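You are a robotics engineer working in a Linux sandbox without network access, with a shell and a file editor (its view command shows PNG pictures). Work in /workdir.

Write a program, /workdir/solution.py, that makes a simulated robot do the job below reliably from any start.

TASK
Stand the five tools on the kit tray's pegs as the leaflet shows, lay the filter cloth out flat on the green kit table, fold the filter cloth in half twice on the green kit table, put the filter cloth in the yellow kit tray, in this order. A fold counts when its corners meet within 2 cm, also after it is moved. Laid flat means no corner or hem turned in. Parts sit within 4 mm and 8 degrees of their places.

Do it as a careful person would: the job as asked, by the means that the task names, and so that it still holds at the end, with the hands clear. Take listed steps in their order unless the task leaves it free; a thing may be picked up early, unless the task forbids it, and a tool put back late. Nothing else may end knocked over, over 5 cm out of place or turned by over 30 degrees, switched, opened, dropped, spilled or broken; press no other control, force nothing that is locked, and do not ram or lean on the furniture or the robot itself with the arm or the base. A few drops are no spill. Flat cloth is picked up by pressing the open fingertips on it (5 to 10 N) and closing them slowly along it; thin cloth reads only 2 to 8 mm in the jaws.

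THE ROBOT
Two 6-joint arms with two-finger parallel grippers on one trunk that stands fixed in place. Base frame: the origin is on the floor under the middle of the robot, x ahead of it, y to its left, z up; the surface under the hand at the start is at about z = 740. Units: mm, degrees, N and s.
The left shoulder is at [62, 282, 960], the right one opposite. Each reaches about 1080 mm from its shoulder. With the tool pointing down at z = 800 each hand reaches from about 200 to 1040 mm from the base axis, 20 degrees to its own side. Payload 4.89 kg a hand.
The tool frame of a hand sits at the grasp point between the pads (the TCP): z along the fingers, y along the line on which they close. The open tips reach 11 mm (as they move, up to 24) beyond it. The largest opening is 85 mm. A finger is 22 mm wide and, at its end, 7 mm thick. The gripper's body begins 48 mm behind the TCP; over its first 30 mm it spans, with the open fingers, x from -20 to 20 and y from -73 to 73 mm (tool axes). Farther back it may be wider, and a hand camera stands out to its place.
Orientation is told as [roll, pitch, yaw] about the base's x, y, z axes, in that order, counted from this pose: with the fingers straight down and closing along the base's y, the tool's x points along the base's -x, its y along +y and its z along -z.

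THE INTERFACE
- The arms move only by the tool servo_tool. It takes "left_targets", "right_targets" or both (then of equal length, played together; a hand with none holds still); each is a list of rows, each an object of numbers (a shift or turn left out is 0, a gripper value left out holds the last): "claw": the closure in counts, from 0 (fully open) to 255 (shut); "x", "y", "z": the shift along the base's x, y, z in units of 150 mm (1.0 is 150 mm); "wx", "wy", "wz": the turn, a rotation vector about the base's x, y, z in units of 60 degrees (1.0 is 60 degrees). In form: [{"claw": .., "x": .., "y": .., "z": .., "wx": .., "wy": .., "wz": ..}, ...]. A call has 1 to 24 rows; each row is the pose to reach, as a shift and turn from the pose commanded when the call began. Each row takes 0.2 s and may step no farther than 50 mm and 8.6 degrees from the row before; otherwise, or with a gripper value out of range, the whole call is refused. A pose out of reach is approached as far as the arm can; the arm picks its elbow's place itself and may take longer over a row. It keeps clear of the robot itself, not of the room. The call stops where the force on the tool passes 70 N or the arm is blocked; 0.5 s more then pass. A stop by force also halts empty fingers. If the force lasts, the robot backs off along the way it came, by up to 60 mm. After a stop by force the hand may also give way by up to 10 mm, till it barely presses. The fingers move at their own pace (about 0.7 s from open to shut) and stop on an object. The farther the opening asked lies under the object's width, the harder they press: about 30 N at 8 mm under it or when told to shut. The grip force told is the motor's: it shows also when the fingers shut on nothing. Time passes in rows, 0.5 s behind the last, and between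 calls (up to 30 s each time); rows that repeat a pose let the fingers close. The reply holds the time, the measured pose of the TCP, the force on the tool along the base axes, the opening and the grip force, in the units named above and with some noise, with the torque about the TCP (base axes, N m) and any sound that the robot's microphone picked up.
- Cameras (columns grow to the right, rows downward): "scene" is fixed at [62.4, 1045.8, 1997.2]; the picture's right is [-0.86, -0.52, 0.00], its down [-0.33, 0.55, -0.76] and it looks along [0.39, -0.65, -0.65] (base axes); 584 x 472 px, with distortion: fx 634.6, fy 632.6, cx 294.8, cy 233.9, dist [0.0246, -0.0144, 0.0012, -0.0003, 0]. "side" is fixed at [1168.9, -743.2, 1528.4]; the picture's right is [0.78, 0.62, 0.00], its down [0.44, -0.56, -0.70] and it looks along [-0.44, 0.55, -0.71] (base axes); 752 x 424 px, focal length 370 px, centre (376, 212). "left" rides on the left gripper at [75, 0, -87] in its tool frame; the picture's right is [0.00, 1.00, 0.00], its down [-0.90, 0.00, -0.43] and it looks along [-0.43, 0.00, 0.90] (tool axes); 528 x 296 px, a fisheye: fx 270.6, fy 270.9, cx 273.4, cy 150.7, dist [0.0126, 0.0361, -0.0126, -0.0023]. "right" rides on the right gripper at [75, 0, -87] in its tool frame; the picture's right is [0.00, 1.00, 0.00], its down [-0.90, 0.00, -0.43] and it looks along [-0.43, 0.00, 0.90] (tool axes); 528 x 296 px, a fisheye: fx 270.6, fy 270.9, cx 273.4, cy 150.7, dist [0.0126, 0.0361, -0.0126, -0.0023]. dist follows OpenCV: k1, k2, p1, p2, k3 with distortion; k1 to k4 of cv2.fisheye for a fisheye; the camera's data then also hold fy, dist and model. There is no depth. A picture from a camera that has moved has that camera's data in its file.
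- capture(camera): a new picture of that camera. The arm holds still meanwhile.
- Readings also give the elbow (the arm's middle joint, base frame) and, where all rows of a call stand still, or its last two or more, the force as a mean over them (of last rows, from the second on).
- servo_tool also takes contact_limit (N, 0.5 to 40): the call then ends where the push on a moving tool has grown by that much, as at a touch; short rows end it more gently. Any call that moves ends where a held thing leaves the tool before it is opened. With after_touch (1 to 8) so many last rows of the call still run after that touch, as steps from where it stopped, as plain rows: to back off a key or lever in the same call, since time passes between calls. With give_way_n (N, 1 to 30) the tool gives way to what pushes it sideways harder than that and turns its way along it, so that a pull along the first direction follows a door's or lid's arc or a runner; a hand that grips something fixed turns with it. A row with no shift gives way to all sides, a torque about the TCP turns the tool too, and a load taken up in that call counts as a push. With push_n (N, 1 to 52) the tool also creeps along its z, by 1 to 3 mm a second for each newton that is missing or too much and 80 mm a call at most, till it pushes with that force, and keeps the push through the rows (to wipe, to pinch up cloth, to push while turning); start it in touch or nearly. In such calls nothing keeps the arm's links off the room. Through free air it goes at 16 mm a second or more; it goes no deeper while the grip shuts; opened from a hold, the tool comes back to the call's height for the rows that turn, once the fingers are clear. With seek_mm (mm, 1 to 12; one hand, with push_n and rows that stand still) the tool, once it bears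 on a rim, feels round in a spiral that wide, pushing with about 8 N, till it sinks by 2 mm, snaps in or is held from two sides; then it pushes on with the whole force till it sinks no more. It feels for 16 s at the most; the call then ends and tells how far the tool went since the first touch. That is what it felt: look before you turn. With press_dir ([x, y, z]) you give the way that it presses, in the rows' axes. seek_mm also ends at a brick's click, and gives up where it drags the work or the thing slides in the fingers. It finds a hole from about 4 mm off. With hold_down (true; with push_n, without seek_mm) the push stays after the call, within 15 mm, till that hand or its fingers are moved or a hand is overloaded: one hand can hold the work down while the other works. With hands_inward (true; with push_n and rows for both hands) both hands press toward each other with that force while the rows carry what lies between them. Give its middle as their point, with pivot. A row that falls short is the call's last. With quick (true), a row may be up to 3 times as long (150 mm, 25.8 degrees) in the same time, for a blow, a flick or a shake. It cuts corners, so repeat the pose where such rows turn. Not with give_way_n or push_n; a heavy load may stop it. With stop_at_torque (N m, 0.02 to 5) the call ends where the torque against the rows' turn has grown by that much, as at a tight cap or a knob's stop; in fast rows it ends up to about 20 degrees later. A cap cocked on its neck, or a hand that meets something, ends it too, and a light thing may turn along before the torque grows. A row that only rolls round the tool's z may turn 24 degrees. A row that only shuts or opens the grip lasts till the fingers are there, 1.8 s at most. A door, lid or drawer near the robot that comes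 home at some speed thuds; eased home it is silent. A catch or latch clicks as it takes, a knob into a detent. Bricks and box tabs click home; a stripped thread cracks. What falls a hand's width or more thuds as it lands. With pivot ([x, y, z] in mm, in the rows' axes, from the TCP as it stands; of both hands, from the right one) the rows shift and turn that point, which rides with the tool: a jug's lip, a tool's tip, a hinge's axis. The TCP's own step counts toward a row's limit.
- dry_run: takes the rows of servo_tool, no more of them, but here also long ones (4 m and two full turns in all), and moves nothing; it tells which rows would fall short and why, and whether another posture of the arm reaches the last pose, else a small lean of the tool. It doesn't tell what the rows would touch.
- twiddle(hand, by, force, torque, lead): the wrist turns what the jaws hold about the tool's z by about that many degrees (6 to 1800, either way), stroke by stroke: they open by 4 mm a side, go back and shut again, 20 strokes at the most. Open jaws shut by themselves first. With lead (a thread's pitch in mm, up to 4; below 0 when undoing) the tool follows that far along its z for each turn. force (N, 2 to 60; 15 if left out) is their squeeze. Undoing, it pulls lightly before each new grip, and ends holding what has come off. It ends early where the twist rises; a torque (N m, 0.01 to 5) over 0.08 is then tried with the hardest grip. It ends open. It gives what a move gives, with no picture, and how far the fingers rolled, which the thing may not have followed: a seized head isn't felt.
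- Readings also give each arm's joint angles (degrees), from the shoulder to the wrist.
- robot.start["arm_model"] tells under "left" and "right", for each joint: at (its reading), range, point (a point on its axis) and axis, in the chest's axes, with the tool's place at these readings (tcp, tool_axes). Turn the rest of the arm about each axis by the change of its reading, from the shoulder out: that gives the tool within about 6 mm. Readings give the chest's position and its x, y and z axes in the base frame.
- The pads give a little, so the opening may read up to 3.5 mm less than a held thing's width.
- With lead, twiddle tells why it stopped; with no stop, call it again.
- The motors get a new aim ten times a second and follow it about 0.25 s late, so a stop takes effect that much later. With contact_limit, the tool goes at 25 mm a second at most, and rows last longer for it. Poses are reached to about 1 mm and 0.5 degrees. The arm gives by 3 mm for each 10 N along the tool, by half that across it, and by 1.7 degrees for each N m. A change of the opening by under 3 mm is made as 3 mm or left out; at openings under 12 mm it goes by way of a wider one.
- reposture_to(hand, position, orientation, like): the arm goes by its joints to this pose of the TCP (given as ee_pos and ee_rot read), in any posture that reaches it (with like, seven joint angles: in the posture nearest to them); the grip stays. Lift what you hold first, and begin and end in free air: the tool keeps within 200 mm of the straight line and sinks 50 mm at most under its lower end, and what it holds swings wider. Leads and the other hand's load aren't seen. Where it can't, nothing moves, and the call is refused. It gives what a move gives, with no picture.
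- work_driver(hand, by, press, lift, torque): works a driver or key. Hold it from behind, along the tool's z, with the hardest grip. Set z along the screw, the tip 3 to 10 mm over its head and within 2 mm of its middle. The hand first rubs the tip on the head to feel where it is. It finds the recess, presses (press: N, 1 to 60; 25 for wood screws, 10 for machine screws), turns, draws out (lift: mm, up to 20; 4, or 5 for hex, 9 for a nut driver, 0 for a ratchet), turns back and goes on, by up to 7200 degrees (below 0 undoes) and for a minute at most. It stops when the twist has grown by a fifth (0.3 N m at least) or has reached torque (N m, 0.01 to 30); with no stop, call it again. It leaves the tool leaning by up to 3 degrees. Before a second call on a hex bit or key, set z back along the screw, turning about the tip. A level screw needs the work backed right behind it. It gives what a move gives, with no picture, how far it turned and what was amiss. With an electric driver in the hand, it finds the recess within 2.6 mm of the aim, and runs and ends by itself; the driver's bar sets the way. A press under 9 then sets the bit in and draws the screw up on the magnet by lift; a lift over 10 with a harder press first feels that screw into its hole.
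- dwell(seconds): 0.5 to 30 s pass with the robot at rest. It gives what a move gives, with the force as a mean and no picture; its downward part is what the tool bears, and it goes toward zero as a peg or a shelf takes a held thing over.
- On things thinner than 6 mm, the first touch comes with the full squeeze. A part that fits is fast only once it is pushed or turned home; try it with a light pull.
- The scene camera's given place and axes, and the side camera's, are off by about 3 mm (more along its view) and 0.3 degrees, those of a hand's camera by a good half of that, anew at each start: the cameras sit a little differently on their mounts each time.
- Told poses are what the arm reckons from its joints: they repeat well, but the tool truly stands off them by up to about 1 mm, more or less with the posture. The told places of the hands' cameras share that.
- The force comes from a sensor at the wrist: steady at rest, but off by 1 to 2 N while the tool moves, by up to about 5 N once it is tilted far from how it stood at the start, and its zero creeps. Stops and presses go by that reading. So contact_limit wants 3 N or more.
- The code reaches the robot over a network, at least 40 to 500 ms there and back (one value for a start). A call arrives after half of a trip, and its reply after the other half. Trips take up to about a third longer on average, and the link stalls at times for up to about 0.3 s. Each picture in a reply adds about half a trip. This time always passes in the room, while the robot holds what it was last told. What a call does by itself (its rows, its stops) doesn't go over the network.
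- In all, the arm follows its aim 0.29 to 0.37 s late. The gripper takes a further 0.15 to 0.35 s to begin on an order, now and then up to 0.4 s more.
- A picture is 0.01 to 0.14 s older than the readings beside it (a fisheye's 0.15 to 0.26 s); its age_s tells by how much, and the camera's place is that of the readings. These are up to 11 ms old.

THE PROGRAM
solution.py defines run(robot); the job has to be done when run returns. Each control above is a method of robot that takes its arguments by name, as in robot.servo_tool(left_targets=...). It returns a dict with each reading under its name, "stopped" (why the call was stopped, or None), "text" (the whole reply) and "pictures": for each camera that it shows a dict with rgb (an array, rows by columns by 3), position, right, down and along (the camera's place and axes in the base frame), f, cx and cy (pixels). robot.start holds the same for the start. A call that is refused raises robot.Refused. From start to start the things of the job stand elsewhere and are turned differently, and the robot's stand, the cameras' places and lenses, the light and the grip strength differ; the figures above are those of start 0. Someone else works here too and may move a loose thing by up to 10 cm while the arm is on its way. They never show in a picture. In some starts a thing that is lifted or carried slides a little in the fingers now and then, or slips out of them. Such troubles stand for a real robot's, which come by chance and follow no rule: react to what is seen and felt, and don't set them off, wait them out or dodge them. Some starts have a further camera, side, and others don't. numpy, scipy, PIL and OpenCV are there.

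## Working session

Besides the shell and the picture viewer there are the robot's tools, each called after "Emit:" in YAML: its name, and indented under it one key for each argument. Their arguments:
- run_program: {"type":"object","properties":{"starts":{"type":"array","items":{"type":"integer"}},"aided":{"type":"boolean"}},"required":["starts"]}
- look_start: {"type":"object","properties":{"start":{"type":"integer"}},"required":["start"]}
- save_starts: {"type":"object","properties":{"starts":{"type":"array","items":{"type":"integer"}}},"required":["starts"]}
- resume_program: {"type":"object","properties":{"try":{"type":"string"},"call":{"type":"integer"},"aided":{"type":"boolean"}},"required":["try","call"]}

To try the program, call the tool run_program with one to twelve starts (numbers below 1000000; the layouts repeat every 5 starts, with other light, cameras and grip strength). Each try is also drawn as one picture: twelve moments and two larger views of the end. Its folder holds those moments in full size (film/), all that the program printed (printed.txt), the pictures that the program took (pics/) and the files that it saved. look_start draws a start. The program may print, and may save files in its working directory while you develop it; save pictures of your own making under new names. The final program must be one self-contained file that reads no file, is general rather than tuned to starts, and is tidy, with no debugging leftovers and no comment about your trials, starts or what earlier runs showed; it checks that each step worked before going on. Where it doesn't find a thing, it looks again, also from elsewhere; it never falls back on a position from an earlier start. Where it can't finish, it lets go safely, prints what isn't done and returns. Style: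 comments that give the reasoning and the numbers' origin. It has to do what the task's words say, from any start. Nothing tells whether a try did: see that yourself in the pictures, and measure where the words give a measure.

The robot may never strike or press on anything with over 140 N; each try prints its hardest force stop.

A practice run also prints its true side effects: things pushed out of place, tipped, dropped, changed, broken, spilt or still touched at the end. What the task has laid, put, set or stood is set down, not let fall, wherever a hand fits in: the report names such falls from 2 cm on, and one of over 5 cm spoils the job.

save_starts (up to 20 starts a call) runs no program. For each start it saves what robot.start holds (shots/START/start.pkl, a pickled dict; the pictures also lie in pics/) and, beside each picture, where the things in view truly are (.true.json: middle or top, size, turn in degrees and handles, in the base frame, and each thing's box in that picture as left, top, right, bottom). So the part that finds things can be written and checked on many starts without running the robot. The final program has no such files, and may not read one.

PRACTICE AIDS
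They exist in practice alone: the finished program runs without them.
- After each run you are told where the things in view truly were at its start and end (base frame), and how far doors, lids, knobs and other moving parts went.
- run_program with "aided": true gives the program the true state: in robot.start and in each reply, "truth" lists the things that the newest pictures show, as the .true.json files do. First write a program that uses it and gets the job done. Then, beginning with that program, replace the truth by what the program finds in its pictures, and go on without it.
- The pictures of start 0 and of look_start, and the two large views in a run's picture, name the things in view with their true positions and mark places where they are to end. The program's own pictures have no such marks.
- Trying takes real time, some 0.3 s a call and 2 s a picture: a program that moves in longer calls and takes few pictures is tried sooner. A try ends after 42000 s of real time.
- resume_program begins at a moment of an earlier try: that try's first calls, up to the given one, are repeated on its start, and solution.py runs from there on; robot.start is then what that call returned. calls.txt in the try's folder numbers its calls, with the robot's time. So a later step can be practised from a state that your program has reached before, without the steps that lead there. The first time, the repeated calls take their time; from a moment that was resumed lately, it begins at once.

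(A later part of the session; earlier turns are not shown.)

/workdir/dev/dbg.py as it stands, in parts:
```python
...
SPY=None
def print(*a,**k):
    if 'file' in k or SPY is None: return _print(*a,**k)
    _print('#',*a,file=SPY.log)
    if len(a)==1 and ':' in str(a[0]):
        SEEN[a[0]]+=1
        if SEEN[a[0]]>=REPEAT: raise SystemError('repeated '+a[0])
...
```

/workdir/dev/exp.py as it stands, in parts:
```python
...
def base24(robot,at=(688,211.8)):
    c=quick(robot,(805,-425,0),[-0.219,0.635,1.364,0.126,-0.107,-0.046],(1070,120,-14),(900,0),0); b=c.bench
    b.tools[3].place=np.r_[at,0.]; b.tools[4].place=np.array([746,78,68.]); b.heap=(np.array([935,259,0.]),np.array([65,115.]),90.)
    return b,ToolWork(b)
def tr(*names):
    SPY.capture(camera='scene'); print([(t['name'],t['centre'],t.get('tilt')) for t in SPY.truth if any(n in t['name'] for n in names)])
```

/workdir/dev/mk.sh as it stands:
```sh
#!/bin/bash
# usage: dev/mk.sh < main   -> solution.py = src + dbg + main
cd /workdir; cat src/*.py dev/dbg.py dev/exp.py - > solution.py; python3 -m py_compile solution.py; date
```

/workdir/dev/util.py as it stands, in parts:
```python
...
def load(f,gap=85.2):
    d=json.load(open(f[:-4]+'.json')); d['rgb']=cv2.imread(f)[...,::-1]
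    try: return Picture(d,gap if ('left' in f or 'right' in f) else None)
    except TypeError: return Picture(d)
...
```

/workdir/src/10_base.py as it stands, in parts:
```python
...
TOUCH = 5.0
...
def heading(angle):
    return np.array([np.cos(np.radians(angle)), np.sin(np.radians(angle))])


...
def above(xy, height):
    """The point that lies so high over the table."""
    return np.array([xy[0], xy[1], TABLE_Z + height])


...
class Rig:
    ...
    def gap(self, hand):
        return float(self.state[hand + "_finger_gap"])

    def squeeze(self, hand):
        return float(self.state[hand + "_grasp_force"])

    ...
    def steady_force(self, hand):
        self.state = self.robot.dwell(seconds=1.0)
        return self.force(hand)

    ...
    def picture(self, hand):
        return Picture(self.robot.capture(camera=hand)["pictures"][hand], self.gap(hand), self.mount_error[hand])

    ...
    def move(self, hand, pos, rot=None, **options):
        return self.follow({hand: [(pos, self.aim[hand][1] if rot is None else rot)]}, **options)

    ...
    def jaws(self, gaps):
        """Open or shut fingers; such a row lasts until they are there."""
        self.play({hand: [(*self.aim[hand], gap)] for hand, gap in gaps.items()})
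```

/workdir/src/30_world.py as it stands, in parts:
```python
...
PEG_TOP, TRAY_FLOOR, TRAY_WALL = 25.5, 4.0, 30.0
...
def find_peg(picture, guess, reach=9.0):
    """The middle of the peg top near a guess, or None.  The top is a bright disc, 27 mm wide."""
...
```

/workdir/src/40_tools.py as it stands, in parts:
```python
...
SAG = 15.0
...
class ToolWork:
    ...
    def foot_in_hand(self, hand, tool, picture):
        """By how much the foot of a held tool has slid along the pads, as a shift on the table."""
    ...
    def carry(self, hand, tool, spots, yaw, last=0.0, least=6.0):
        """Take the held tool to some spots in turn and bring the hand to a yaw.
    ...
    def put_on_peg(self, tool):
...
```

```bash
cd /workdir; sed -n 250,480p src/55_clothwork.py; cat src/45_outline.py
```

```text
            if self.plan_corners(corners, turn)[0] < 200:
                self.tried.append(out)
                self.take_corners(corners, turn)
                self.lay_open(way, side)
                self.tried = [out + turn for out in self.tried]
                return True
        return False

    def smooth(self, outline):
        """Wipe out corners and hems that are turned in by too little to fall open; gives whether there were any.

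        A place is wiped again only if the last time has changed it.
        """
        count = len(self.wiped)
        for point, way, depth, corner in outline.notches():
            before = [old if i < count else depth for i, (other, old) in enumerate(self.wiped) if dist(point, other) < 50]
            if depth > 45 or len(self.wiped) > min(count + 1, 7) or before and abs(before[-1] - depth) < 3:
                continue
            # The flap's tip lies twice as far in as its crease.
            ear = corner and depth < 29
            length = SPAN if ear else min(2 * depth + 16, 80.0)
            spot = point - (WIPED + length) * heading(way)
            cost, rots = min((self.hands.plan_grips({hand: (spot, way)}, length) for hand in HANDS), key=lambda plan: plan[0])
            print("wipe", point, int(way), int(depth), cost)  # DBG
            if not rots:
                continue
            self.wiped.append((point, depth))
            (hand, rot), = rots.items()
            self.hands.wipe(hand, spot, way, rot, length)
            if ear:
                # A corner keeps its crease and springs up again, unless a pinch bends it the other way.
                self.hands.pinch({hand: spot}, rots, {hand: way}, down=True)
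                self.hands.unpinch(SPAN + 8)
            else:
                self.hands.rise([hand])
        return len(self.wiped) > count

    def draw_in(self, outline):
        """Slide cloth that hangs over the table's edge onto the table, by its far corners; gives whether it did."""
        front, cells = self.bench.front, outline.cells
        cut, inner = cells[cells[:, 0] < front + 10, 1], cells[outline.depths > min(35, 0.8 * outline.depths.max())]
        if len(cut) < 8 or self.drawn_in == 2:
            return False
        # How far it hangs over follows from its far side and its full depth; a tip does so by half its width at most.
        depth = LONG if self.drawn_in or np.ptp(cells[:, 1]) < (LONG + SHORT) / 2 else SHORT
        by = np.array([MARGIN + np.clip(front + depth - cells[:, 0].max(), 0, min(np.ptp(cut) / 2, 45)), 0.0])
        spots = {hand: inner[np.argmax(inner @ (1, SIDE[hand]))] for hand in HANDS}
        if spots["left"][1] - spots["right"][1] < NARROWEST - 20:
            spots = {"right": inner[np.argmax(inner[:, 0] - np.abs(inner[:, 1] - cut.mean()))]}
        print("draw in", by, spots)  # DBG
        self.hands.slide(spots, np.zeros(3), np.r_[by, 0], {hand: facing(-90) for hand in spots})
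        self.near, self.drawn_in = self.near + by, self.drawn_in + 1
        return True

    def open_further(self, outline):
        share = len(outline.cells) * CELL ** 2 / (LONG * SHORT)
        if self.draw_in(outline) or share > 0.87 and (self.smooth(outline) or self.turned < 2 and self.turn_over(outline)):
            return
        self.turned = 0
        if share > max(self.shares, default=0.0) + 0.04:
            self.tried = self.tried[-1:]
        self.shares.append(share)
        # Folds that four layings have not undone are shaken up by a fresh start.
        stuck = len(self.shares) > 4 and max(self.shares[-4:]) < min(max(self.shares[:-4]) + 0.02, 0.87)
        if stuck or not self.relay(outline):
            self.shares = []
            self.take_heap()

    # ---- folding and stowing ----

    def take_side(self, outline):
        """Slide the side that is to be folded over out over the table's edge, and take it there by its faces.

        That is the near side of the open cloth, or the left end of the folded one.  Gives the cloth's place and its depth.
        """
        hands, front = self.hands, self.bench.front
        place, (depth, width) = outline.square()
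        if self.folds == 1 and depth < width:
            place[2], depth, width = place[2] - 90, width, depth
        depth = min(LONG, SHORT, key=lambda side: abs(side - depth))
        # The right hand's camera has to pass the tools on their pegs.
        self.near = np.array([front - OVERHANGS[0] + depth / 2, self.tray_side() + 145 + width / 2])
        ends = dict(zip(HANDS, outline.hem(place, depth)))
        # One layer wrinkles unless it is pulled by its near corners.  Two are stiff enough to be turned on the spot,
        # by hands on a diagonal, since one straight behind the other would touch its wrist.
        spots = {hand: (-SIDE[hand] * depth / 4 if self.folds else 40 - depth / 2, ends[hand] - SIDE[hand] * 25) for hand in HANDS}
        for _ in range(3):
            rots = {hand: yawed(place[2]) * (facing(45 - 45 * SIDE[hand]) if self.folds else APART[hand]) for hand in HANDS}
            hands.slide({hand: from_frame(place, spots[hand]) for hand in HANDS}, place, np.r_[self.near, 0], rots, 30.0 * self.folds)
            place, (shown, _) = self.overview(follow=0).square()
            place[:2] = from_frame(place, ((shown - depth) / 2, 0))
            print("slid", place - np.r_[self.near, 0], shown, _)  # DBG
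            if abs(place[0] - self.near[0]) + abs(place[2]) * np.radians(width / 2) < 5:
                break
        else:
            raise Trouble("the cloth does not slide to the table's edge")
        ys = {hand: from_frame(place, (-depth / 2, ends[hand] - SIDE[hand] * EDGE_INSET))[1] for hand in HANDS}
        hands.take_edge({hand: np.array([front - EDGE_GAP, y]) for hand, y in ys.items()}, APART, LAYERS[self.folds])
        return place, depth

    def over(self, spot, height, lean=0.0):
        """A station of the hands that hold a side by its faces."""
        return self.hands.station(np.asarray(spot), height, rots={hand: facing(0, lean) * rot for hand, rot in APART.items()})

    def turn_over(self, outline):
        """What is turned under can't be wiped out, so the near side is lifted and laid out beyond the far one.

        Gives whether that side is straight enough to be taken.
        """
        hands, front = self.hands, self.bench.front
        place, (depth, _) = outline.square()
        if abs(place[2]) > 25 or np.ptp(outline.hem(place, depth)) < NARROWEST:
            return False
        self.turned += 1
        place, depth = self.take_side(outline)
        self.near, self.wiped, self.drawn_in = np.array([front + MARGIN + depth / 2, place[1]]), [], 0
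        steps = ((-5, 25, 50), (30, 0.6 * depth, 20), (-35, depth + 10, 0), (-40, 80, 0),
                 (MARGIN + depth - 19, 24, 0), (MARGIN + depth - 16, 12, 0))
        hands.lead(*(self.over((front + ahead, place[1]), height, lean) for ahead, height, lean in steps))
        hands.sweep_off(0)
        return True

    def far_corner(self, hand, guess, way):
        """The corner on which a hand is to lay the one that it holds."""
        outline = Outline(self.bench, [self.rig.picture(hand)], guess, 3 * self.folds - 2)
        tip = outline.corner(outline.corner(guess, way, (8, 8, 0)).point, way)
        print(hand, "far", guess, tip.point, int(tip.way), int(tip.flaw))  # DBG
        return tip.point if tip.flaw < 3 * FANNED and dist(tip.point, guess) < 40 else guess

    def fold(self, outline):
        """One end is laid over on the other.  No corner hangs free meanwhile, and no pinch crumples the layers apart."""
        hands = self.hands
        place, depth = self.take_side(outline)
        half, ahead = dist(hands.middle(), place[:2]), heading(place[2])
        self.folds, self.near = self.folds + 1, from_frame(place, (depth / 4, 0))
        # The crease forms under the top of the arc.
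        hands.lead(*(self.over(from_frame(place, (by, 0)), height, lean) for by, height, lean in (
            (4 - half, 25, 50), (-0.55 * half, 0.7 * half, 20), (0, half, 0))), speed=120)
        ends = {}
        for hand, (point, _) in hands.held.items():
            inset = SIDE[hand] * EDGE_INSET * left_of(ahead)
            corner = self.far_corner(hand, point[:2] + inset + (depth / 2 - EDGE_RETREAT) * ahead, place[2] + 45 * SIDE[hand])
            # As far as that has come nearer, more is in the jaws.  The bend under them takes up 6 mm and 3 for each layer.
            in_jaws = depth - half - (corner - point[:2]) @ ahead
            ends[hand] = corner - inset - (np.clip(in_jaws, 12, 36) + 6 + 3 * self.folds) * ahead
            print("in jaws", in_jaws, ends[hand])  # DBG
        top, end, across = hands.middle(), np.mean([*ends.values()], axis=0), bearing(ends["left"] - ends["right"])
        hands.lead(*(hands.station(top + share * (end - top), height, across) for share, height in (
            (0.62, 0.6 * half), (0.98, 24), (1, 12))), speed=120)
        hands.sweep_off(place[2])

    def stow(self, outline):
        """The fold is slid out over the table's edge and taken by its faces, so that no layer can shift.

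        Hung up, the layers would flare apart.  So the cloth is drawn over the table and the tray's left wall like a trailer.
        """
        bench, hands, tray = self.bench, self.hands, self.bench.tray.place
        place, (depth, _) = outline.square()
        grip, trailing = np.array([bench.front - EDGE_GAP, self.tray_side() + 300]), depth - OVERHANGS[1] + EDGE_GAP
        hands.slide({"right": place[:2]}, place, np.r_[grip + (trailing - depth / 2, 0), 0], {"right": facing(place[2])}, 70.0)
        hands.take_edge({"right": grip}, {"right": facing(-90)}, LAYERS[2])
        # Pulled sideways at one edge, a sheet turns about the point two thirds of the way across it.
        arm = 2 / 3 * depth
        stations = [hands.station(grip + (arm - EDGE_RETREAT, 0) - arm * heading(turn), 20, rots={"right": facing(turn - 90)})
                    for turn in np.linspace(0, 90 + tray[2], 5)]
        wall = bench.tray.half[1]
        # The bend under the fingers takes up some 18 mm.
        steps = [(wall + 90, 25), (wall + 20, 66), (wall - 20, 66), (wall - 100, 42), (depth / 2 - trailing + 18, 20)]
        stations += [hands.station(from_frame(tray, (COMPARTMENT[0], aside)), height, rots={"right": facing(tray[2])})
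                     for aside, height in steps]
        self.near = from_frame(tray, COMPARTMENT)
        hands.lead(*stations, speed=150)
        hands.sweep_off(tray[2] - 90)

    # ---- the whole step ----

    def recover(self):
        """Hands on the table let go; of hands in the air, one keeps the cloth, to lay it out anew."""
        rig, hands = self.rig, self.hands
        hands.held = {hand: (rig.tips(hand), rig.rot(hand)) for hand in hands.held}
        if any(point[2] > TABLE_Z + 18 for point, _ in hands.held.values()):
            keeper = next(filter(hands.holds, hands.held), None)
            for hand in set(hands.held) - {keeper}:
                hands.release(hand)
            if keeper and self.in_bin:
                rig.move(keeper, *reaching(keeper, above(self.near, 90), facing(outward(keeper, self.near))), contact_limit=TUG)
                hands.release(keeper)
        elif hands.held:
            hands.unpinch()
        if not hands.held:
            self.search()

    def advance(self):
        """Look at the cloth and take it one step on; gives whether it is seen folded in the tray."""
        if self.in_bin:
            self.empty_bin()
        if self.hands.held:
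            self.lay_in_line()
        if self.cramped:
            self.make_room()
        outline = self.overview()
        if self.bench.over_bin(outline.middle):
            self.in_bin = True
        elif not self.folds_seen(outline):
            if self.folds:
                self.folds = 0
                raise Trouble("the fold has come out askew")
            self.open_further(outline)
        elif self.folds == 2 and self.bench.floor(outline.middle):
            return True
        else:
            (self.fold if self.folds < 2 else self.stow)(outline)
        return False

    def finish(self):
        """Lay the cloth flat, fold it twice and stow it; gives whether that worked."""
        troubled, in_vain = False, 0
        for _ in range(45):
            try:
                if troubled:
                    self.recover()
                troubled = False
                if self.advance():
                    return True
            except Trouble as trouble:
                print(f"filter cloth: {trouble}")
                troubled = True
                in_vain += isinstance(trouble, Beyond)
                if in_vain == 3:
                    break
        return False

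# --------------------------------------------------------------------------
# Seeing the cloth.  Its folds hardly show, so all is read from its outline.
# --------------------------------------------------------------------------
# The filter cloth's sides, as measured when it lies flat.
LONG, SHORT = 352.0, 293.0
CELL = 2.0
CELLS = np.stack(np.meshgrid(np.arange(540, 1140, CELL), np.arange(-760, 560, CELL), indexing="ij"), -1)
# A jutting point of the outline: where, which way, and by how many square mm it is off a right-angled corner.
Tip = collections.namedtuple("Tip", "point way flaw")
# A turned-in corner takes away some 300 square mm at least; a wavy hem makes up to 130.
CLEAN = 150.0
# The two hands need this much room to work side by side.
NARROWEST = 190.0


def inside_box(box, points):
    """How deep points lie in a rectangle (x, y, yaw, length, width)."""
    return -box_distance(box[:3], box[3:] / 2, points)


class Outline:
    """The patch of the table that the cloth covers, or the one nearest to a spot if there are several."""

    def __init__(self, bench, pictures, near, height=1.0):
        seen = np.array([picture.sample(picture.classes, level(CELLS, height)) for picture in pictures])
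        pale, other = (np.isin(seen, colours).sum(axis=0) for colours in ([BEIGE, GREY], [BLUE, YELLOW]))
        bare = (seen == GREEN).any(axis=0) | (other >= np.maximum(pale, 1))
        rows, columns = np.moveaxis(np.round((CELLS - GRID[0, 0]) / GRID_STEP).astype(int), -1, 0)
        on_table = bench.top[rows, columns] & (CELLS[..., 0] > bench.front + RIM + 2)
        labels, _ = ndimage.label(ndimage.binary_opening((pale > 0) & ~bare & on_table, np.ones((4, 4))))
        patches = [labels == i for i, size in enumerate(np.bincount(labels.ravel())) if i and size * CELL ** 2 > 3000]
        # The leaflet is as pale as the cloth, but stands at the back of the table, where only the bin may hold that.
        patches = [mask for mask in patches if CELLS[mask][:, 0].mean() < bench.front + 400 or bench.over_bin(CELLS[mask])]
        if not patches:
            raise Trouble("the cloth is not in sight")
        self.mask = min(patches, key=lambda mask: np.linalg.norm(CELLS[mask] - near, axis=1).min())
        self.mask = ndimage.binary_fill_holes(ndimage.binary_dilation(self.mask, iterations=2) & (pale > 0) & ~bare & on_table)
        self.cells = CELLS[self.mask]
        self.depths = ndimage.distance_transform_edt(self.mask)[self.mask] * CELL
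        self.middle = self.cells.mean(axis=0)
        # 1 for cloth, -1 for none, 0 where no picture tells.
        self.votes = np.where(self.mask, 1.0, -1.0 * bare)

    def _fit(self, inside, window, start, steps):
        """Fit a shape, given by how deep points lie inside it; gives its numbers and the area that it gets wrong."""
        near = window & (self.votes != 0)
        points, votes = CELLS[near], self.votes[near]

        def cover(numbers):
            return np.clip(0.5 + inside(numbers, points) / CELL, 0, 1)
        best = climb(lambda numbers: cover(numbers) @ votes, start, steps, 5)
        return best, np.abs(cover(best) - (votes > 0)).sum() * CELL ** 2

    def corner(self, point, way, steps=(4, 4, 8)):
        """The right-angled corner that fits best near a guess."""
        def inside(tip, points):
            return ((tip[:2] - points) @ np.array([heading(tip[2] - 45), heading(tip[2] + 45)]).T).min(axis=-1)
        tip, flaw = self._fit(inside, box_distance(point - 14 * heading(way), 38.0, CELLS) < 0, [*point, way], steps)
        # A tip that is cut off is the plainest sign of a turned-in corner, so it counts twice.
        return Tip(tip[:2], tip[2], flaw + np.linalg.norm(self.cells - tip[:2], axis=1).min() ** 2)

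    def tips(self):
        """The places where cloth fills the least of a circle about the outline."""
        contours, _ = cv2.findContours(self.mask.astype(np.uint8), cv2.RETR_EXTERNAL, cv2.CHAIN_APPROX_NONE)
        columns, rows = max(contours, key=len)[:, 0].T
        disc = cv2.getStructuringElement(cv2.MORPH_ELLIPSE, (31, 31)).astype(np.float32)
        filled = cv2.filter2D((self.votes >= 0).astype(np.float32), -1, disc / disc.sum())[rows, columns]
        filled = np.minimum(filled, 0.05 + cv2.filter2D(self.mask.astype(np.float32), -1, disc / disc.sum())[rows, columns])
        jutting = (filled == ndimage.minimum_filter1d(filled, 31, mode="wrap")) & (filled < 0.43)
        tips = []
        for point in CELLS[rows[jutting], columns[jutting]]:
            if all(dist(point, tip.point) > 20 for tip in tips):
                behind = self.cells[np.linalg.norm(self.cells - point, axis=1) < 40].mean(axis=0)
                tips.append(self.corner(point, bearing(point - behind)))
        return tips

    def rectangle(self):
        """The nearest rectangle: its place, with the yaw of its longer side, its sides, and its four corners."""
        middle, sides, yaw = cv2.minAreaRect(self.cells.astype(np.float32))
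        found, _ = self._fit(inside_box, box_distance(middle, 0.75 * max(sides), CELLS) < 0,
                             [*middle, yaw + 90 * (sides[1] > sides[0]), max(sides), min(sides)], [2, 2, 1, 4, 4])
        return found[:3], found[3:], self._corners_of(found, [(1, 1), (-1, 1), (-1, -1), (1, -1)])

    def square(self):
        """The same rectangle as the robot faces it: its place, with the least yaw, and its depth and width."""
        place, sides, _ = self.rectangle()
        return np.r_[place[:2], wrap(place[2], 90)], sides if abs(wrap(place[2], 180)) < 45 else sides[::-1]

    def hem(self, place, depth):
        """How far to the left and to the right of such a rectangle's middle the cloth reaches along its near side."""
        ahead, aside = (heading(place[2] + turn) @ (self.cells - place[:2]).T for turn in (0, 90))
        aside = aside[ahead < max(-depth / 2, ahead.min()) + 12]
        return aside.max(), aside.min()

    def _corners_of(self, box, signs):
        """A clean corner is fitted for itself; a turned-in one is put where the box has it."""
        guesses = [(from_frame(box, sign * box[3:] / 2), box[2] + bearing(sign)) for sign in signs]
        return [tip if tip.flaw < 1.5 * CLEAN and dist(tip.point, guess[0]) < 14 else self.corner(*guess, steps=(0, 0, 0))
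                for guess, tip in zip(guesses, itertools.starmap(self.corner, guesses))]

    def sides(self):
        """The long straight stretches: their first and last corner and their flaw; the cloth lies to their left."""
        depth, seen = 60.0, []
        for first, last in itertools.permutations(self.tips, 2):
            span = last.point - first.point
            middle = (first.point + last.point) / 2 + depth / 2 * left_of(unit(span))
            strip = np.r_[middle, bearing(span), np.linalg.norm(span), depth]
            if strip[3] < NARROWEST or self.mask[inside_box(strip, CELLS) > 0].mean() < 0.75:
                continue
            window = box_distance(np.r_[from_frame(strip, (0, -35)), strip[2]], strip[3:] / 2 + (60, 20), CELLS) < 0
            strip, flaw = self._fit(inside_box, window, strip, [4, 4, 2, 8, 0])
            if flaw < 2200 and NARROWEST < strip[3] < LONG + 12 and all(dist(strip[:2], other) > 40 for other in seen):
                seen.append(strip[:2])
                yield *self._corners_of(strip, [(-1, -1), (1, -1)]), flaw

    def notches(self):
        """Where nearly open cloth falls short of its full size: the points, the ways out, the depths, and which are corners."""
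        place, _, corners = self.rectangle()
        border = [(tip.point, tip.way) for tip in corners if tip.flaw > CLEAN]
        border += [(from_frame(place, np.multiply(point, (LONG, SHORT)) / 2), None)
                   for along in (-0.8, 0.0, 0.8) for end in (-1, 1) for point in ((along, end), (end, along))]
        for point, bisector in border:
            apart = np.linalg.norm(self.cells - point, axis=1)
            if bisector is not None or apart.min() > 8:
                way = bearing(point - self.cells[apart < apart.min() + 10].mean(axis=0))
                yield point, way if bisector is None else bisector, apart.min(), bisector is not None
```

```bash
cd /workdir; sed -n 95,232p src/20_vision.py; cat dev/dbg.py | head -90
```

```text
    def without(self, solid, colours):
        """A copy in which a solid counts as hiding what is behind it, except where these colours show."""
        outline = cv2.convexHull(np.round(self.project(solid).reshape(-1, 2)).astype(np.int32))
        covered = cv2.dilate(cv2.fillConvexPoly(np.zeros_like(self.classes), outline, 1), np.ones((5, 5))) > 0
        other = copy.copy(self)
        other.classes = np.where(covered & ~np.isin(self.classes, colours), HIDDEN, self.classes).astype(np.uint8)
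        return other


def loft(*levels):
    """A solid as rings of points, from (height, half length, half width, corner radius) levels."""
    angle = np.radians(np.concatenate([np.linspace(0.01, 89.99, 6) + 90 * i for i in range(4)]))
    way = np.stack([np.cos(angle), np.sin(angle)], -1)
    return np.array([np.c_[np.sign(way) * [a - r, b - r] + way * r, np.full(len(way), z)] for z, a, b, r in levels])


def resting(rings, place):
    """Rotation and foot of a solid on the table.

    A place is (x, y, yaw); that of a fallen tool goes on with its tilt, its spin and how high it is propped up.
    """
    x, y, yaw, tilt, spin, propped = np.r_[place, 0.0, 0.0, 0.0][:6]
    rot = Rotation.from_euler("ZYZ", [yaw, tilt, spin], degrees=True).as_matrix()
    return rot, np.array([x, y, TABLE_Z + abs(propped) - (rings @ rot[2]).min()])


def silhouette(picture, rings):
    """A solid's outline, filled, at twice the picture's resolution, and the colour classes there."""
    pixels = picture.project(rings)
    size = picture.classes.shape[::-1]
    low = np.clip(np.floor(pixels.min(axis=(0, 1))).astype(int) - 6, 0, np.subtract(size, 1))
    high = np.clip(np.ceil(pixels.max(axis=(0, 1))).astype(int) + 7, low + 1, size)
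    classes = cv2.resize(picture.classes[low[1]:high[1], low[0]:high[0]], None, fx=2, fy=2,
                         interpolation=cv2.INTER_NEAREST)
    mask = np.zeros_like(classes)
    fine = np.round(((pixels - low) * 2 + 0.5) * 8).astype(np.int32)
    for i in range(len(fine) - 1):
        cv2.fillConvexPoly(mask, cv2.convexHull(fine[i:i + 2].reshape(-1, 2)), 1, shift=3)
    return mask, classes


def class_counts(mask, classes):
    return cv2.calcHist([classes], [0], mask, [8], [0, 8]).ravel()


def climb(score, start, steps, rounds):
    """Maximise by trying steps along each axis, halving them each round."""
    best = np.array(start, float)
    value = score(best)
    for scale in 0.5 ** np.arange(rounds):
        for _ in range(8):
            before = value
            for step in np.diag(steps)[np.flatnonzero(steps)] * scale:
                for trial in (best + step, best - step):
                    trial_value = score(trial)
                    if trial_value > value:
                        best, value = trial, trial_value
                        break
            if value == before:
                break
    return best


class Thing:
    """A rigid thing that is known by its shape and its colours."""

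    def __init__(self, name, rings, colours, marks):
        self.name = name
        self.rings = rings
        self.height = rings[-1, 0, 2]
        self.half = rings.max(axis=(0, 1))[:2]
        self.round = abs(rings[-1, :, 0].max() - rings[-1, :, 1].max()) < 1
        self.colours = list(colours)
        # Marks: (colours, least share of the outline that they fill).
        self.marks = marks
        self.weights = np.full(8, -0.5)
        self.weights[[HIDDEN, GREEN]] = 0.0, -1.0
        self.weights[self.colours] = 1.0
        self.place = None

    def solid(self, place, floor=0.0):
        rot, foot = resting(self.rings, place)
        return self.rings @ rot.T + foot + floor * UP

    def fit(self, pictures, place, step=8.0, rounds=6, floor=0.0):
        """The place nearby at which the outline covers most of the thing's colours and least else."""
        def score(trial):
            solid = self.solid(trial, floor)
            return sum(class_counts(*silhouette(picture, solid)) @ self.weights for picture in pictures)
        spin = 0.0 if self.round else min(3.0, 60.0 / self.half.max())
        steps = [1.0, 1.0, spin] if len(place) == 3 else [1.0, 1.0, 1.0, 0.5, spin, 0.5 * (len(pictures) > 1)]
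        return climb(score, place, step * np.array(steps), rounds)

    def match(self, pictures, solid, marks=()):
        """Near 1 where the thing's colours fill this solid's outlines and end there; 0 or less if not."""
        inside, around = np.zeros(8), np.zeros(8)
        for picture in pictures:
            mask, classes = silhouette(picture, solid)
            inside += class_counts(mask, classes)
            around += class_counts(cv2.dilate(mask, np.ones((19, 19))) - cv2.dilate(mask, np.ones((7, 7))), classes)
        inside[HIDDEN] = around[HIDDEN] = 0.0
        if inside.sum() < 800 or any(inside[colours].sum() < share * inside.sum() for colours, share in marks):
            return 0.0
        return inside[self.colours].sum() / inside.sum() - around[self.colours].sum() / max(around.sum(), 1.0)


class Tool(Thing):
    """A tool, with the height at which it is gripped and its width there."""

    def __init__(self, name, levels, colours, marks, grip_height, grip_width, soft=False):
        # All tools begin with the same socket, 37 mm wide and 32 mm high.
        levels = [level if len(level) == 4 else (*level, level[1], level[1]) for level in [(0, 18.6), (32, 18.3), *levels]]
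        super().__init__(name, loft(*levels), colours, marks)
        self.grip_height = grip_height
        self.grip_width = grip_width
        self.soft = soft

    def opening(self, width):
        """The opening to ask for; a full squeeze would press a rubber socket oval, too narrow for its peg."""
        return width - 2.7 if self.soft else 0.0


def make_tools():
    """The tools in the leaflet's order, which is also that of their pegs from left to right.

    The shapes are measured from side views; a flat mouth lies along the tool's own x.
    """
    return [
        Tool("crevice tool", [(57, 16.8, 5, 5), (135, 14.8, 4.6, 4.5)], [DARK], [([DARK], 0.7)], 108, 14),
        Tool("blower cone", [(78, 7.2), (104, 4.8)], [ORANGE], [([ORANGE], 0.6)], 100, 15),
        Tool("dusting brush", [(52, 25), (76, 27.3)], [DARK, BEIGE], [([DARK], 0.15), ([BEIGE], 0.15)], 70, 54),
        Tool("stepped adaptor", [(34, 16), (50, 15.7), (52, 13.5), (66, 13.2), (68, 11), (82, 10.8)],
             [BLUE, DARK], [([BLUE], 0.55)], 60, 34, soft=True),
        Tool("upholstery tool", [(52, 23, 13, 10), (74, 32, 8.5, 4)], [GREY, ORANGE, DARK],
             [([GREY, ORANGE], 0.35), ([GREY], 0.15)], 78, 29),
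    ]


import time, pickle
T0=time.time()
class Spy:
    def __init__(s,r): s.r=r; s.start=r.start; s.Refused=r.Refused; s.log=open('log.txt','w',buffering=1); s.last=r.start; s.meta=[]; s.rig=None; s.n=0
    def where(s):
        import sys
        f=sys._getframe(2); n=[]
        while f and f.f_code.co_name!='run':
            if f.f_code.co_name not in('play','follow','move','shift','picture','<listcomp>','travel','travel_alone'): n.append(f.f_code.co_name)
            if isinstance(f.f_locals.get('self'),Rig): s.rig=f.f_locals['self']
            f=f.f_back
        return '<'.join(n[:2])
    def servo_tool(s,**k):
        if time.time()-T0>LIMIT: raise SystemError('dev time limit')
        r=s.last=s.r.servo_tool(**k); s.n+=1
        t=' '.join('%s %s %s F%s g%.1f/%.0f'%(h[0].upper(),np.round(np.subtract(r[h+'_ee_pos'],[0,0,740]),1).tolist(),np.round(r[h+'_ee_rot']).astype(int).tolist(),np.round(r[h+'_contact_force']).astype(int).tolist(),r[h+'_finger_gap'],r[h+'_grasp_force']) for h in HANDS if h+'_targets' in k).replace(', ',',')
        extra=[l.replace('the force on the tool changed by as much as was asked','TOUCH').split('; the commanded')[0][:150] for l in r['text'].split('\n') if not l.startswith(('left_','right_','chest','time_s','left joints','right joints'))]
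        print(s.n,'t%.0f/%d'%(r['time_s'],time.time()-T0),s.where(),t,*extra,file=s.log)
        return r
    def capture(s,camera):
        r=s.r.capture(camera=camera); s.n+=1; w=s.where()
        tr=r.get('truth'); tr=tr['things'] if isinstance(tr,dict) else tr
        s.truth=tr; c=[t for t in tr or [] if t['name']=='filter cloth']
        s.meta.append(dict(n=s.n,cam=camera,where=w,gap=s.last.get(camera+'_finger_gap'),truth=tr,state={k:v for k,v in s.last.items() if k.endswith(('ee_pos','ee_rot','gap','time_s'))},mount=s.rig.mount_error.get(camera) if s.rig else None))
        pickle.dump(s.meta,open('meta.pkl','wb'))
        print(s.n,'PIC',len(s.meta)-1,camera,w,*([str((np.array(c[0]['own_corners'])-[0,0,740]).astype(int).tolist()).replace(' ',''),c[0]['lies_open'],c[0]['top_z']-740] if c and SHOWCLOTH else []),file=s.log)
        return r
    def __getattr__(s,n): return getattr(s.r,n)
SHOWCLOTH=True
LIMIT=1200
_print=print
SPY=None
def print(*a,**k):
    if 'file' in k or SPY is None: return _print(*a,**k)
    _print('#',*a,file=SPY.log)
    if len(a)==1 and ':' in str(a[0]):
        SEEN[a[0]]+=1
        if SEEN[a[0]]>=REPEAT: raise SystemError('repeated '+a[0])
SEEN=collections.Counter(); REPEAT=3
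def setup(robot,tray,mount,survey=True):
    rig=Rig(spy(robot)); bench=Bench(rig); bench.tray.place=np.array(tray,float); bench.gauged=True
    rig.mount_error['right']=np.array(mount,float)
    if survey: bench.survey()
    return rig,bench
def spy(robot):
    global SPY,T0; T0=time.time()
    np.set_printoptions(precision=1,suppress=True,linewidth=200)
    SPY=Spy(robot); return SPY
def cloth(c='side'):
    SPY.capture(camera=c)
    for t in SPY.truth or []:
        if t['name']=='filter cloth': return np.array(t['own_corners'])
```

```bash
cd /workdir; sed -n 76,100p runs/071_start24/calls.txt | cut -c1-200; grep -n -E "^(6[0-9]|7[0-9]|8[0-9]|9[0-9]) " runs/071_start24/log.txt | cut -c1-190
```

```text
76 130.7 s servo_tool
77 135.9 s servo_tool
78 135.9 s capture
79 137.5 s servo_tool
80 140.2 s servo_tool
81 142.4 s servo_tool
82 144.1 s servo_tool
83 145.2 s servo_tool
84 146.4 s servo_tool
85 148.2 s servo_tool
86 152.0 s servo_tool
87 152.1 s capture
88 152.2 s capture
89 154.5 s servo_tool
90 154.6 s capture
91 154.7 s capture
92 158.9 s servo_tool
93 158.9 s capture
94 160.5 s servo_tool
95 163.2 s servo_tool
96 164.5 s servo_tool
97 167.7 s servo_tool
98 169.1 s servo_tool
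99 170.9 s servo_tool
100 174.4 s servo_tool
72:60 PIC 11 right put_on_peg<stand
75:61 t100/104 feel_onto_peg<put_on_peg R [917.6,-368.9,144.3] [0,-10,90] F[-2,0,0] g16.3/32
76:62 t104/107 feel_onto_peg<put_on_peg R [917.5,-370.0,103.3] [0,-10,90] F[-1,1,1] g16.3/32 stopped in row 13 (right hand): TOUCH
78:63 t105/109 jaws<let_go R [917.5,-370.0,103.3] [0,-10,90] F[-2,0,0] g25.9/0
79:64 t106/110 let_go<put_on_peg R [917.8,-369.8,152.3] [0,-10,90] F[-1,0,-1] g25.9/0
80:65 t110/113 pick<put_on_peg R [792.0,207.1,108.2] [0,-25,71] F[-4,1,-1] g85.2/0
81:66 PIC 12 right pick<put_on_peg
82:67 t112/115 pick<put_on_peg R [801.2,236.5,104.3] [0,-25,71] F[-3,0,-2] g76.3/0
83:68 t114/116 pick<put_on_peg R [801.2,236.4,70.2] [0,-25,71] F[-4,1,-1] g76.3/0
84:69 t116/118 jaws<pick R [801.2,236.3,70.3] [0,-25,71] F[-4,1,-1] g55.2/31
85:70 t122/124 carry<put_on_peg R [816.3,-290.4,124.3] [0,-25,89] F[-4,1,-2] g55.2/30
86:71 t123/126 carry<put_on_peg R [842.7,-397.9,119.6] [0,-25,89] F[-4,1,-1] g55.2/31
87:72 PIC 13 right put_on_peg<stand
90:73 t125/129 feel_onto_peg<put_on_peg R [917.4,-422.8,115.0] [0,-25,90] F[-4,0,-1] g55.2/31
91:74 t128/133 feel_onto_peg<put_on_peg R [917.5,-423.1,74.2] [0,-25,90] F[-4,0,0] g55.2/31 stopped in row 13 (right hand): TOUCH
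93:75 t130/134 jaws<let_go R [917.5,-423.1,74.1] [0,-25,90] F[-4,0,-1] g65.2/0
94:76 t131/134 let_go<put_on_peg R [917.3,-423.0,125.0] [0,-25,90] F[-4,1,-2] g65.2/0
95:77 t136/138 pick<put_on_peg R [641.3,195.6,113.9] [0,-10,77] F[-2,0,0] g85.2/0
96:78 PIC 14 right pick<put_on_peg
97:79 t138/140 pick<put_on_peg R [644.1,211.4,110.0] [0,-10,77] F[-2,0,0] g56.4/0
98:80 t140/142 pick<put_on_peg R [643.8,211.3,60.1] [0,-10,77] F[-1,0,0] g56.4/0
99:81 t142/144 jaws<pick R [643.8,211.2,59.6] [0,-10,77] F[-1,0,0] g32.9/2 stopped in row 1 (right hand): the held thing left the tool
100:82 t144/146 carry<put_on_peg R [694.5,215.0,77.5] [0,-10,78] F[-2,0,0] g27.1/17 stopped in row 4 (right hand): the held thing left the tool
102:83 t145/147 carry<set_down R [701.4,215.0,82.5] [0,-10,78] F[-2,1,0] g31.2/0 stopped in row 2 (right hand): the held thing left the tool
104:84 t146/148 jaws<withdraw R [701.3,215.1,82.3] [0,-10,78] F[-2,1,-1] g43.2/0
105:85 t148/150 withdraw<recover R [700.0,206.3,169.9] [0,-10,78] F[-2,0,-1] g43.2/0
106:86 t152/152 look_over<survey L [730.6,199.7,289.8] [0,10,0] F[1,1,0] g85.2/0 R [730.0,-420.4,289.8] [0,10,0] F[0,0,0] g84.8/0
107:87 PIC 15 left look_over<survey
108:88 PIC 16 right look_over<survey
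109:89 t154/156 look_over<survey L [770.6,380.1,270.1] [0,10,0] F[1,0,0] g85.2/0 R [700.2,-89.3,269.5] [0,10,0] F[0,0,0] g84.8/0
110:90 PIC 17 left look_over<survey
111:91 PIC 18 right look_over<survey
112:92 t159/162 pick<put_on_peg L [580.9,459.6,249.9] [0,0,0] F[1,0,1] g85.2/0 R [685.1,198.7,113.7] [0,-10,75] F[-2,0,0] g84.8/0
113:93 PIC 19 right pick<put_on_peg
114:94 t160/164 pick<put_on_peg R [688.0,211.9,109.8] [0,-10,75] F[-1,0,0] g55.9/0
115:95 t163/166 pick<put_on_peg R [688.1,211.8,59.8] [0,-10,75] F[-2,0,0] g55.9/0
116:96 t164/168 jaws<pick R [688.1,211.8,60.0] [0,-10,75] F[-2,0,0] g32.4/4
117:97 t168/172 carry<put_on_peg R [831.0,37.3,73.8] [0,-10,81] F[-1,0,0] g30.8/0 stopped in row 13 (right hand): the held thing left the tool
119:98 t169/173 jaws<withdraw R [831.1,37.3,73.9] [0,-10,81] F[-1,1,0] g42.8/0
120:99 t171/175 withdraw<recover R [829.2,29.0,169.4] [0,-10,81] F[-2,0,-1] g42.8/0
```

```bash
cd /workdir; dev/mk.sh <<'E'
LIMIT=600; REPEAT=9
def run(robot):
    b,w=base24(robot,(644,211.3)); rig=b.rig; t=b.tools[3]
    t.grip_height,t.grip_width=91,21
    t.opening=lambda width:0.0
    rig.move('right',above(t.place,91))
    rig.jaws({'right':0.0}); w.held='right'
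    for _ in range(2): rig.steady_force('right'); print(rig.gap('right'),rig.squeeze('right'))
    tr('adaptor')
    w.holds=lambda h,t: rig.gap(h)>5 and rig.squeeze(h)>1
    w.pick=lambda h,t:None
    t.soft=False
    try: w.put_on_peg(t)
    except Trouble as e: print('trouble',e)
    tr('adaptor','tray')
E
```

```text
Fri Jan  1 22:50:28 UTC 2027
```

Emit:
resume_program:
  try: "071_start24"
  call: 80
  aided: true

```text
start 24: the program crashed; ended at 187 s after 29 calls; force stops 0; side effects: wk adaptor is still touched; picture: runs/075_start24/film.png
truly, at the start (base frame, mm): crevice tool middle [817.0, 353.0, 807.0], turned -112.0 degrees; blower cone middle [734.0, 161.0, 792.0], turned -83.0 degrees; dusting brush middle [802.0, 238.0, 778.0], turned -73.0 degrees; stepped adaptor middle [644.0, 212.0, 781.0], turned -99.0 degrees; upholstery tool middle [746.0, 78.0, 777.0], turned -112.0 degrees; filter cloth middle [935.0, 259.0, 762.0], its own corners [[880.0, 209.0, 741.0], [946.0, 144.0, 741.0], [991.0, 259.0, 791.0], [870.0, 377.0, 748.0]], 20% lying open; green kit table top [965.0, -100.0, 740.0], turned -90.0 degrees; yellow kit tray top [762.0, -425.0, 744.0], turned -90.0 degrees; kit tray middle [805.0, -425.0, 755.0], turned -90.0 degrees
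truly, at the end (base frame, mm): crevice tool middle [918.0, -325.0, 811.0], turned -90.0 degrees; blower cone middle [918.0, -369.0, 796.0], turned -48.0 degrees; dusting brush middle [918.0, -423.0, 782.0], turned -49.0 degrees; stepped adaptor middle [918.0, -479.0, 807.0], turned -89.0 degrees; upholstery tool middle [746.0, 78.0, 777.0], turned -112.0 degrees; filter cloth middle [935.0, 259.0, 762.0], its own corners [[880.0, 209.0, 741.0], [946.0, 144.0, 741.0], [991.0, 259.0, 791.0], [870.0, 377.0, 748.0]], 20% lying open; green kit table top [965.0, -100.0, 740.0], turned -90.0 degrees; yellow kit tray top [762.0, -425.0, 744.0], turned -90.0 degrees; kit tray middle [805.0, -425.0, 755.0], turned -90.0 degrees; tool kit leaflet middle [1173.0, -359.0, 873.0], turned -108.0 degrees
Traceback (most recent call last):
  File "solution.py", line 2354, in run
    tr('adaptor','tray')
    ~~^^^^^^^^^^^^^^^^^^
  File "solution.py", line 2339, in tr
    SPY.capture(camera='scene'); print([(t['name'],t['centre'],t.get('tilt')) for t in SPY.truth if any(n in t['name'] for n in names)])
                                                   ~^^^^^^^^^^
KeyError: 'centre'
```

```bash
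cd /workdir; cat runs/075_start24/log.txt | cut -c1-200; python3 - <<'E'
import pickle
m=pickle.load(open('runs/075_start24/meta.pkl','rb'))
for x in m: print([t for t in x['truth'] if 'adaptor' in t['name'] or 'tray' in t['name']])
E
```

```text
1 t141/0  R [644.0,211.4,90.6] [0,-10,77] F[-2,0,-1] g56.4/0
2 t143/3 jaws R [644.1,211.4,91.6] [0,-10,77] F[-1,0,1] g17.6/32
# 17.6 31.9
# 17.6 32.2
3 PIC 0 scene tr [[880,209,1],[946,144,1],[991,259,51],[870,377,8]] 0.2 72.0
# [('stepped adaptor', [644.0, 212.0, 781.0], 0)]
4 t152/18 carry<put_on_peg R [826.0,69.6,97.1] [0,-10,82] F[-2,0,-1] g17.2/32
5 t157/27 carry<put_on_peg R [821.6,-212.4,97.1] [0,-10,88] F[-1,0,-1] g17.2/31
6 t162/35 carry<put_on_peg R [824.8,-436.1,116.5] [0,-10,90] F[-2,0,-1] g17.2/32
7 t164/37 carry<put_on_peg R [842.3,-451.3,140.6] [0,-10,90] F[-2,0,-1] g17.2/32
8 PIC 1 right put_on_peg [[880,209,1],[946,144,1],[991,259,51],[870,377,8]] 0.2 72.0
# stepped adaptor seat [ 2.5 -3.2] 0.7778657680792912
# stepped adaptor peg [-0.7 -1.5]
9 t166/42 feel_onto_peg<put_on_peg R [917.4,-476.3,135.9] [0,-10,90] F[-2,0,0] g17.2/32
10 t168/46 feel_onto_peg<put_on_peg R [917.8,-476.2,119.0] [0,-10,90] F[-2,0,1] g17.2/32 stopped in row 7 (right hand): TOUCH
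# tap (0, 0) 28.0
11 t169/47 feel_onto_peg<put_on_peg R [918.6,-474.8,121.6] [0,-10,90] F[-2,0,-1] g17.2/32
12 t170/50 feel_onto_peg<put_on_peg R [918.0,-474.3,118.9] [0,-10,90] F[-1,0,1] g17.2/32 stopped in row 3 (right hand): TOUCH
# tap (1.6, 0) 27.899999999999977
13 t171/51 feel_onto_peg<put_on_peg R [917.8,-478.1,121.3] [0,-10,90] F[-2,0,0] g17.2/32
14 t172/53 feel_onto_peg<put_on_peg R [918.0,-478.2,118.7] [0,-10,90] F[-2,1,0] g17.2/32 stopped in row 4 (right hand): TOUCH
# tap (-1.6, 0) 27.700000000000045
15 t174/55 feel_onto_peg<put_on_peg R [916.9,-475.9,121.3] [0,-10,90] F[-1,0,-1] g17.2/32
16 t175/57 feel_onto_peg<put_on_peg R [916.8,-475.5,118.8] [0,-10,90] F[-2,0,0] g17.2/32 stopped in row 4 (right hand): TOUCH
# tap (0.8, 1.4) 27.799999999999955
17 t176/59 feel_onto_peg<put_on_peg R [918.9,-477.6,121.1] [0,-10,90] F[-2,0,-1] g17.2/32
18 t177/61 feel_onto_peg<put_on_peg R [919.6,-477.5,118.5] [0,-10,90] F[-1,0,0] g17.2/32 stopped in row 3 (right hand): TOUCH
# tap (-0.8, -1.4) 27.5
19 t178/63 feel_onto_peg<put_on_peg R [919.5,-475.2,121.6] [0,-10,90] F[-2,0,0] g17.2/32
20 t179/65 feel_onto_peg<put_on_peg R [919.1,-475.2,118.7] [0,-10,90] F[-2,0,1] g17.2/31 stopped in row 3 (right hand): TOUCH
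# tap (0.8, -1.4) 27.700000000000045
21 t180/66 feel_onto_peg<put_on_peg R [917.0,-477.4,121.1] [0,-10,90] F[-1,1,-1] g17.2/32
22 t182/68 feel_onto_peg<put_on_peg R [917.1,-477.6,118.5] [0,-10,90] F[-1,0,0] g17.2/32 stopped in row 3 (right hand): TOUCH
# tap (-0.8, 1.4) 27.5
23 t183/70 feel_onto_peg<put_on_peg R [917.2,-473.5,121.4] [0,-10,90] F[-1,0,-1] g17.2/31
24 t184/72 feel_onto_peg<put_on_peg R [917.3,-473.3,118.7] [0,-10,90] F[-1,0,0] g17.2/32 stopped in row 4 (right hand): TOUCH
# tap (3.2, 0) 27.700000000000045
25 t185/74 feel_onto_peg<put_on_peg R [918.6,-479.3,121.4] [0,-10,90] F[-2,1,-1] g17.2/31
26 t186/76 feel_onto_peg<put_on_peg R [918.4,-479.6,118.6] [0,-10,90] F[-2,0,0] g17.2/32 stopped in row 4 (right hand): TOUCH
# tap (-3.2, 0) 27.600000000000023
# trouble the stepped adaptor does not go onto its peg
27 PIC 2 scene tr [[880,209,1],[946,144,1],[991,259,51],[870,377,8]] 0.2 72.0
[{'name': 'stepped adaptor', 'centre': [644.0, 212.0, 781.0], 'size': [38.0, 38.0, 82.0], 'yaw': -98.0, 'tilt': 0, 'foot_top_z': [740.0, 822.0]}, {'name': 'yellow kit tray', 'top': [762.0, -425.0, 744.0], 'size': [246.0, 220.0], 'yaw': -90.0}]
[{'name': 'stepped adaptor', 'centre': [842.0, -451.0, 829.0], 'size': [38.0, 38.0, 82.0], 'yaw': -89.0, 'tilt': 0, 'foot_top_z': [788.0, 870.0]}, {'name': 'yellow kit tray', 'top': [762.0, -425.0, 744.0], 'size': [246.0, 220.0], 'yaw': -90.0}, {'name': 'kit tray', 'centre': [805.0, -425.0, 755.0], 'size': [254.0, 314.0, 30.0], 'yaw': -90.0, 'tilt': 0, 'foot_top_z': [740.0, 770.0]}]
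[{'name': 'stepped adaptor', 'centre': [918.0, -479.0, 807.0], 'size': [38.0, 38.0, 82.0], 'yaw': -89.0, 'tilt': 0, 'foot_top_z': [766.0, 848.0]}, {'name': 'yellow kit tray', 'top': [762.0, -425.0, 744.0], 'size': [246.0, 220.0], 'yaw': -90.0}, {'name': 'kit tray', 'centre': [805.0, -425.0, 755.0], 'size': [254.0, 314.0, 30.0], 'yaw': -90.0, 'tilt': 0, 'foot_top_z': [740.0, 770.0]}]
```

```bash
cd /workdir; sed -i "s/t\['centre'\],t.get('tilt')/t.get('centre'),t.get('tilt')/" dev/exp.py; dev/mk.sh <<'E'
LIMIT=600; REPEAT=9
def run(robot):
    b,w=base24(robot,(644,211.3)); rig=b.rig; t=b.tools[3]
    rig.jaws({'right':0.0}); w.held='right'
    peg=np.array([917.8,-476.2]); yaw=90
    w.carry('right',t,[peg-[75,0]+25*heading(yaw)],yaw,last=TRAY_WALL+SAG+5)
    pic=rig.picture('right'); print(w.foot_in_hand('right',t,pic), find_peg(pic,peg))
    rot=rig.aim['right'][1]
    rig.move('right',above(peg,t.grip_height+45),speed=130)
    tr('adaptor')
    for off,ease in (((0,3),31.3),((0,1.5),31.3),((0,0),31.3),((1.5,0),31.3),((0,0),29),((0,0),33)):
        print('=====',off,ease)
        spot=peg+off
        rig.move('right',above(spot,t.grip_height+32),rot,speed=60)
        rig.move('right',above(spot,t.grip_height-4),rot,speed=20,contact_limit=TOUCH)
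        rig.jaws({'right':ease})
        tr('adaptor')
        rig.move('right',above(spot,t.grip_height+4),rot,speed=20,contact_limit=TOUCH)
        tr('adaptor')
        rig.move('right',above(spot,t.grip_height+4),rot,speed=20,contact_limit=3*TOUCH)
        rig.jaws({'right':40})
        tr('adaptor')
        z=[x for x in SPY.truth if 'adaptor' in x['name']][0]['foot_top_z'][0]-740
        rig.move('right',above(spot,t.grip_height+z),rot,speed=40)
        rig.jaws({'right':0})
        rig.move('right',above(spot,t.grip_height+40),rot,speed=30)
        tr('adaptor','kit tray')
E
```

```text
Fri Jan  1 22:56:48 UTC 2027
```

Emit:
resume_program:
  try: "071_start24"
  call: 80
  aided: true

```text
start 24: the program ran to its end; ended at 236 s after 86 calls; force stops 0; side effects: wk adaptor is still touched; picture: runs/076_start24/film.png
truly, at the start (base frame, mm): crevice tool middle [817.0, 353.0, 807.0], turned -112.0 degrees; blower cone middle [734.0, 161.0, 792.0], turned -83.0 degrees; dusting brush middle [802.0, 238.0, 778.0], turned -73.0 degrees; stepped adaptor middle [644.0, 212.0, 781.0], turned -99.0 degrees; upholstery tool middle [746.0, 78.0, 777.0], turned -112.0 degrees; filter cloth middle [935.0, 259.0, 762.0], its own corners [[880.0, 209.0, 741.0], [946.0, 144.0, 741.0], [991.0, 259.0, 791.0], [870.0, 377.0, 748.0]], 20% lying open; green kit table top [965.0, -100.0, 740.0], turned -90.0 degrees; yellow kit tray top [762.0, -425.0, 744.0], turned -90.0 degrees; kit tray middle [805.0, -425.0, 755.0], turned -90.0 degrees
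truly, at the end (base frame, mm): crevice tool middle [918.0, -325.0, 811.0], turned -90.0 degrees; blower cone middle [918.0, -369.0, 796.0], turned -48.0 degrees; dusting brush middle [918.0, -423.0, 782.0], turned -49.0 degrees; stepped adaptor middle [918.0, -472.0, 823.0], turned -90.0 degrees; upholstery tool middle [746.0, 78.0, 777.0], turned -112.0 degrees; filter cloth middle [935.0, 259.0, 762.0], its own corners [[880.0, 209.0, 741.0], [946.0, 144.0, 741.0], [991.0, 259.0, 791.0], [870.0, 377.0, 748.0]], 20% lying open; green kit table top [965.0, -100.0, 740.0], turned -90.0 degrees; yellow kit tray top [762.0, -425.0, 744.0], turned -90.0 degrees; kit tray middle [805.0, -425.0, 755.0], turned -90.0 degrees; tool kit leaflet middle [1173.0, -359.0, 873.0], turned -108.0 degrees
```

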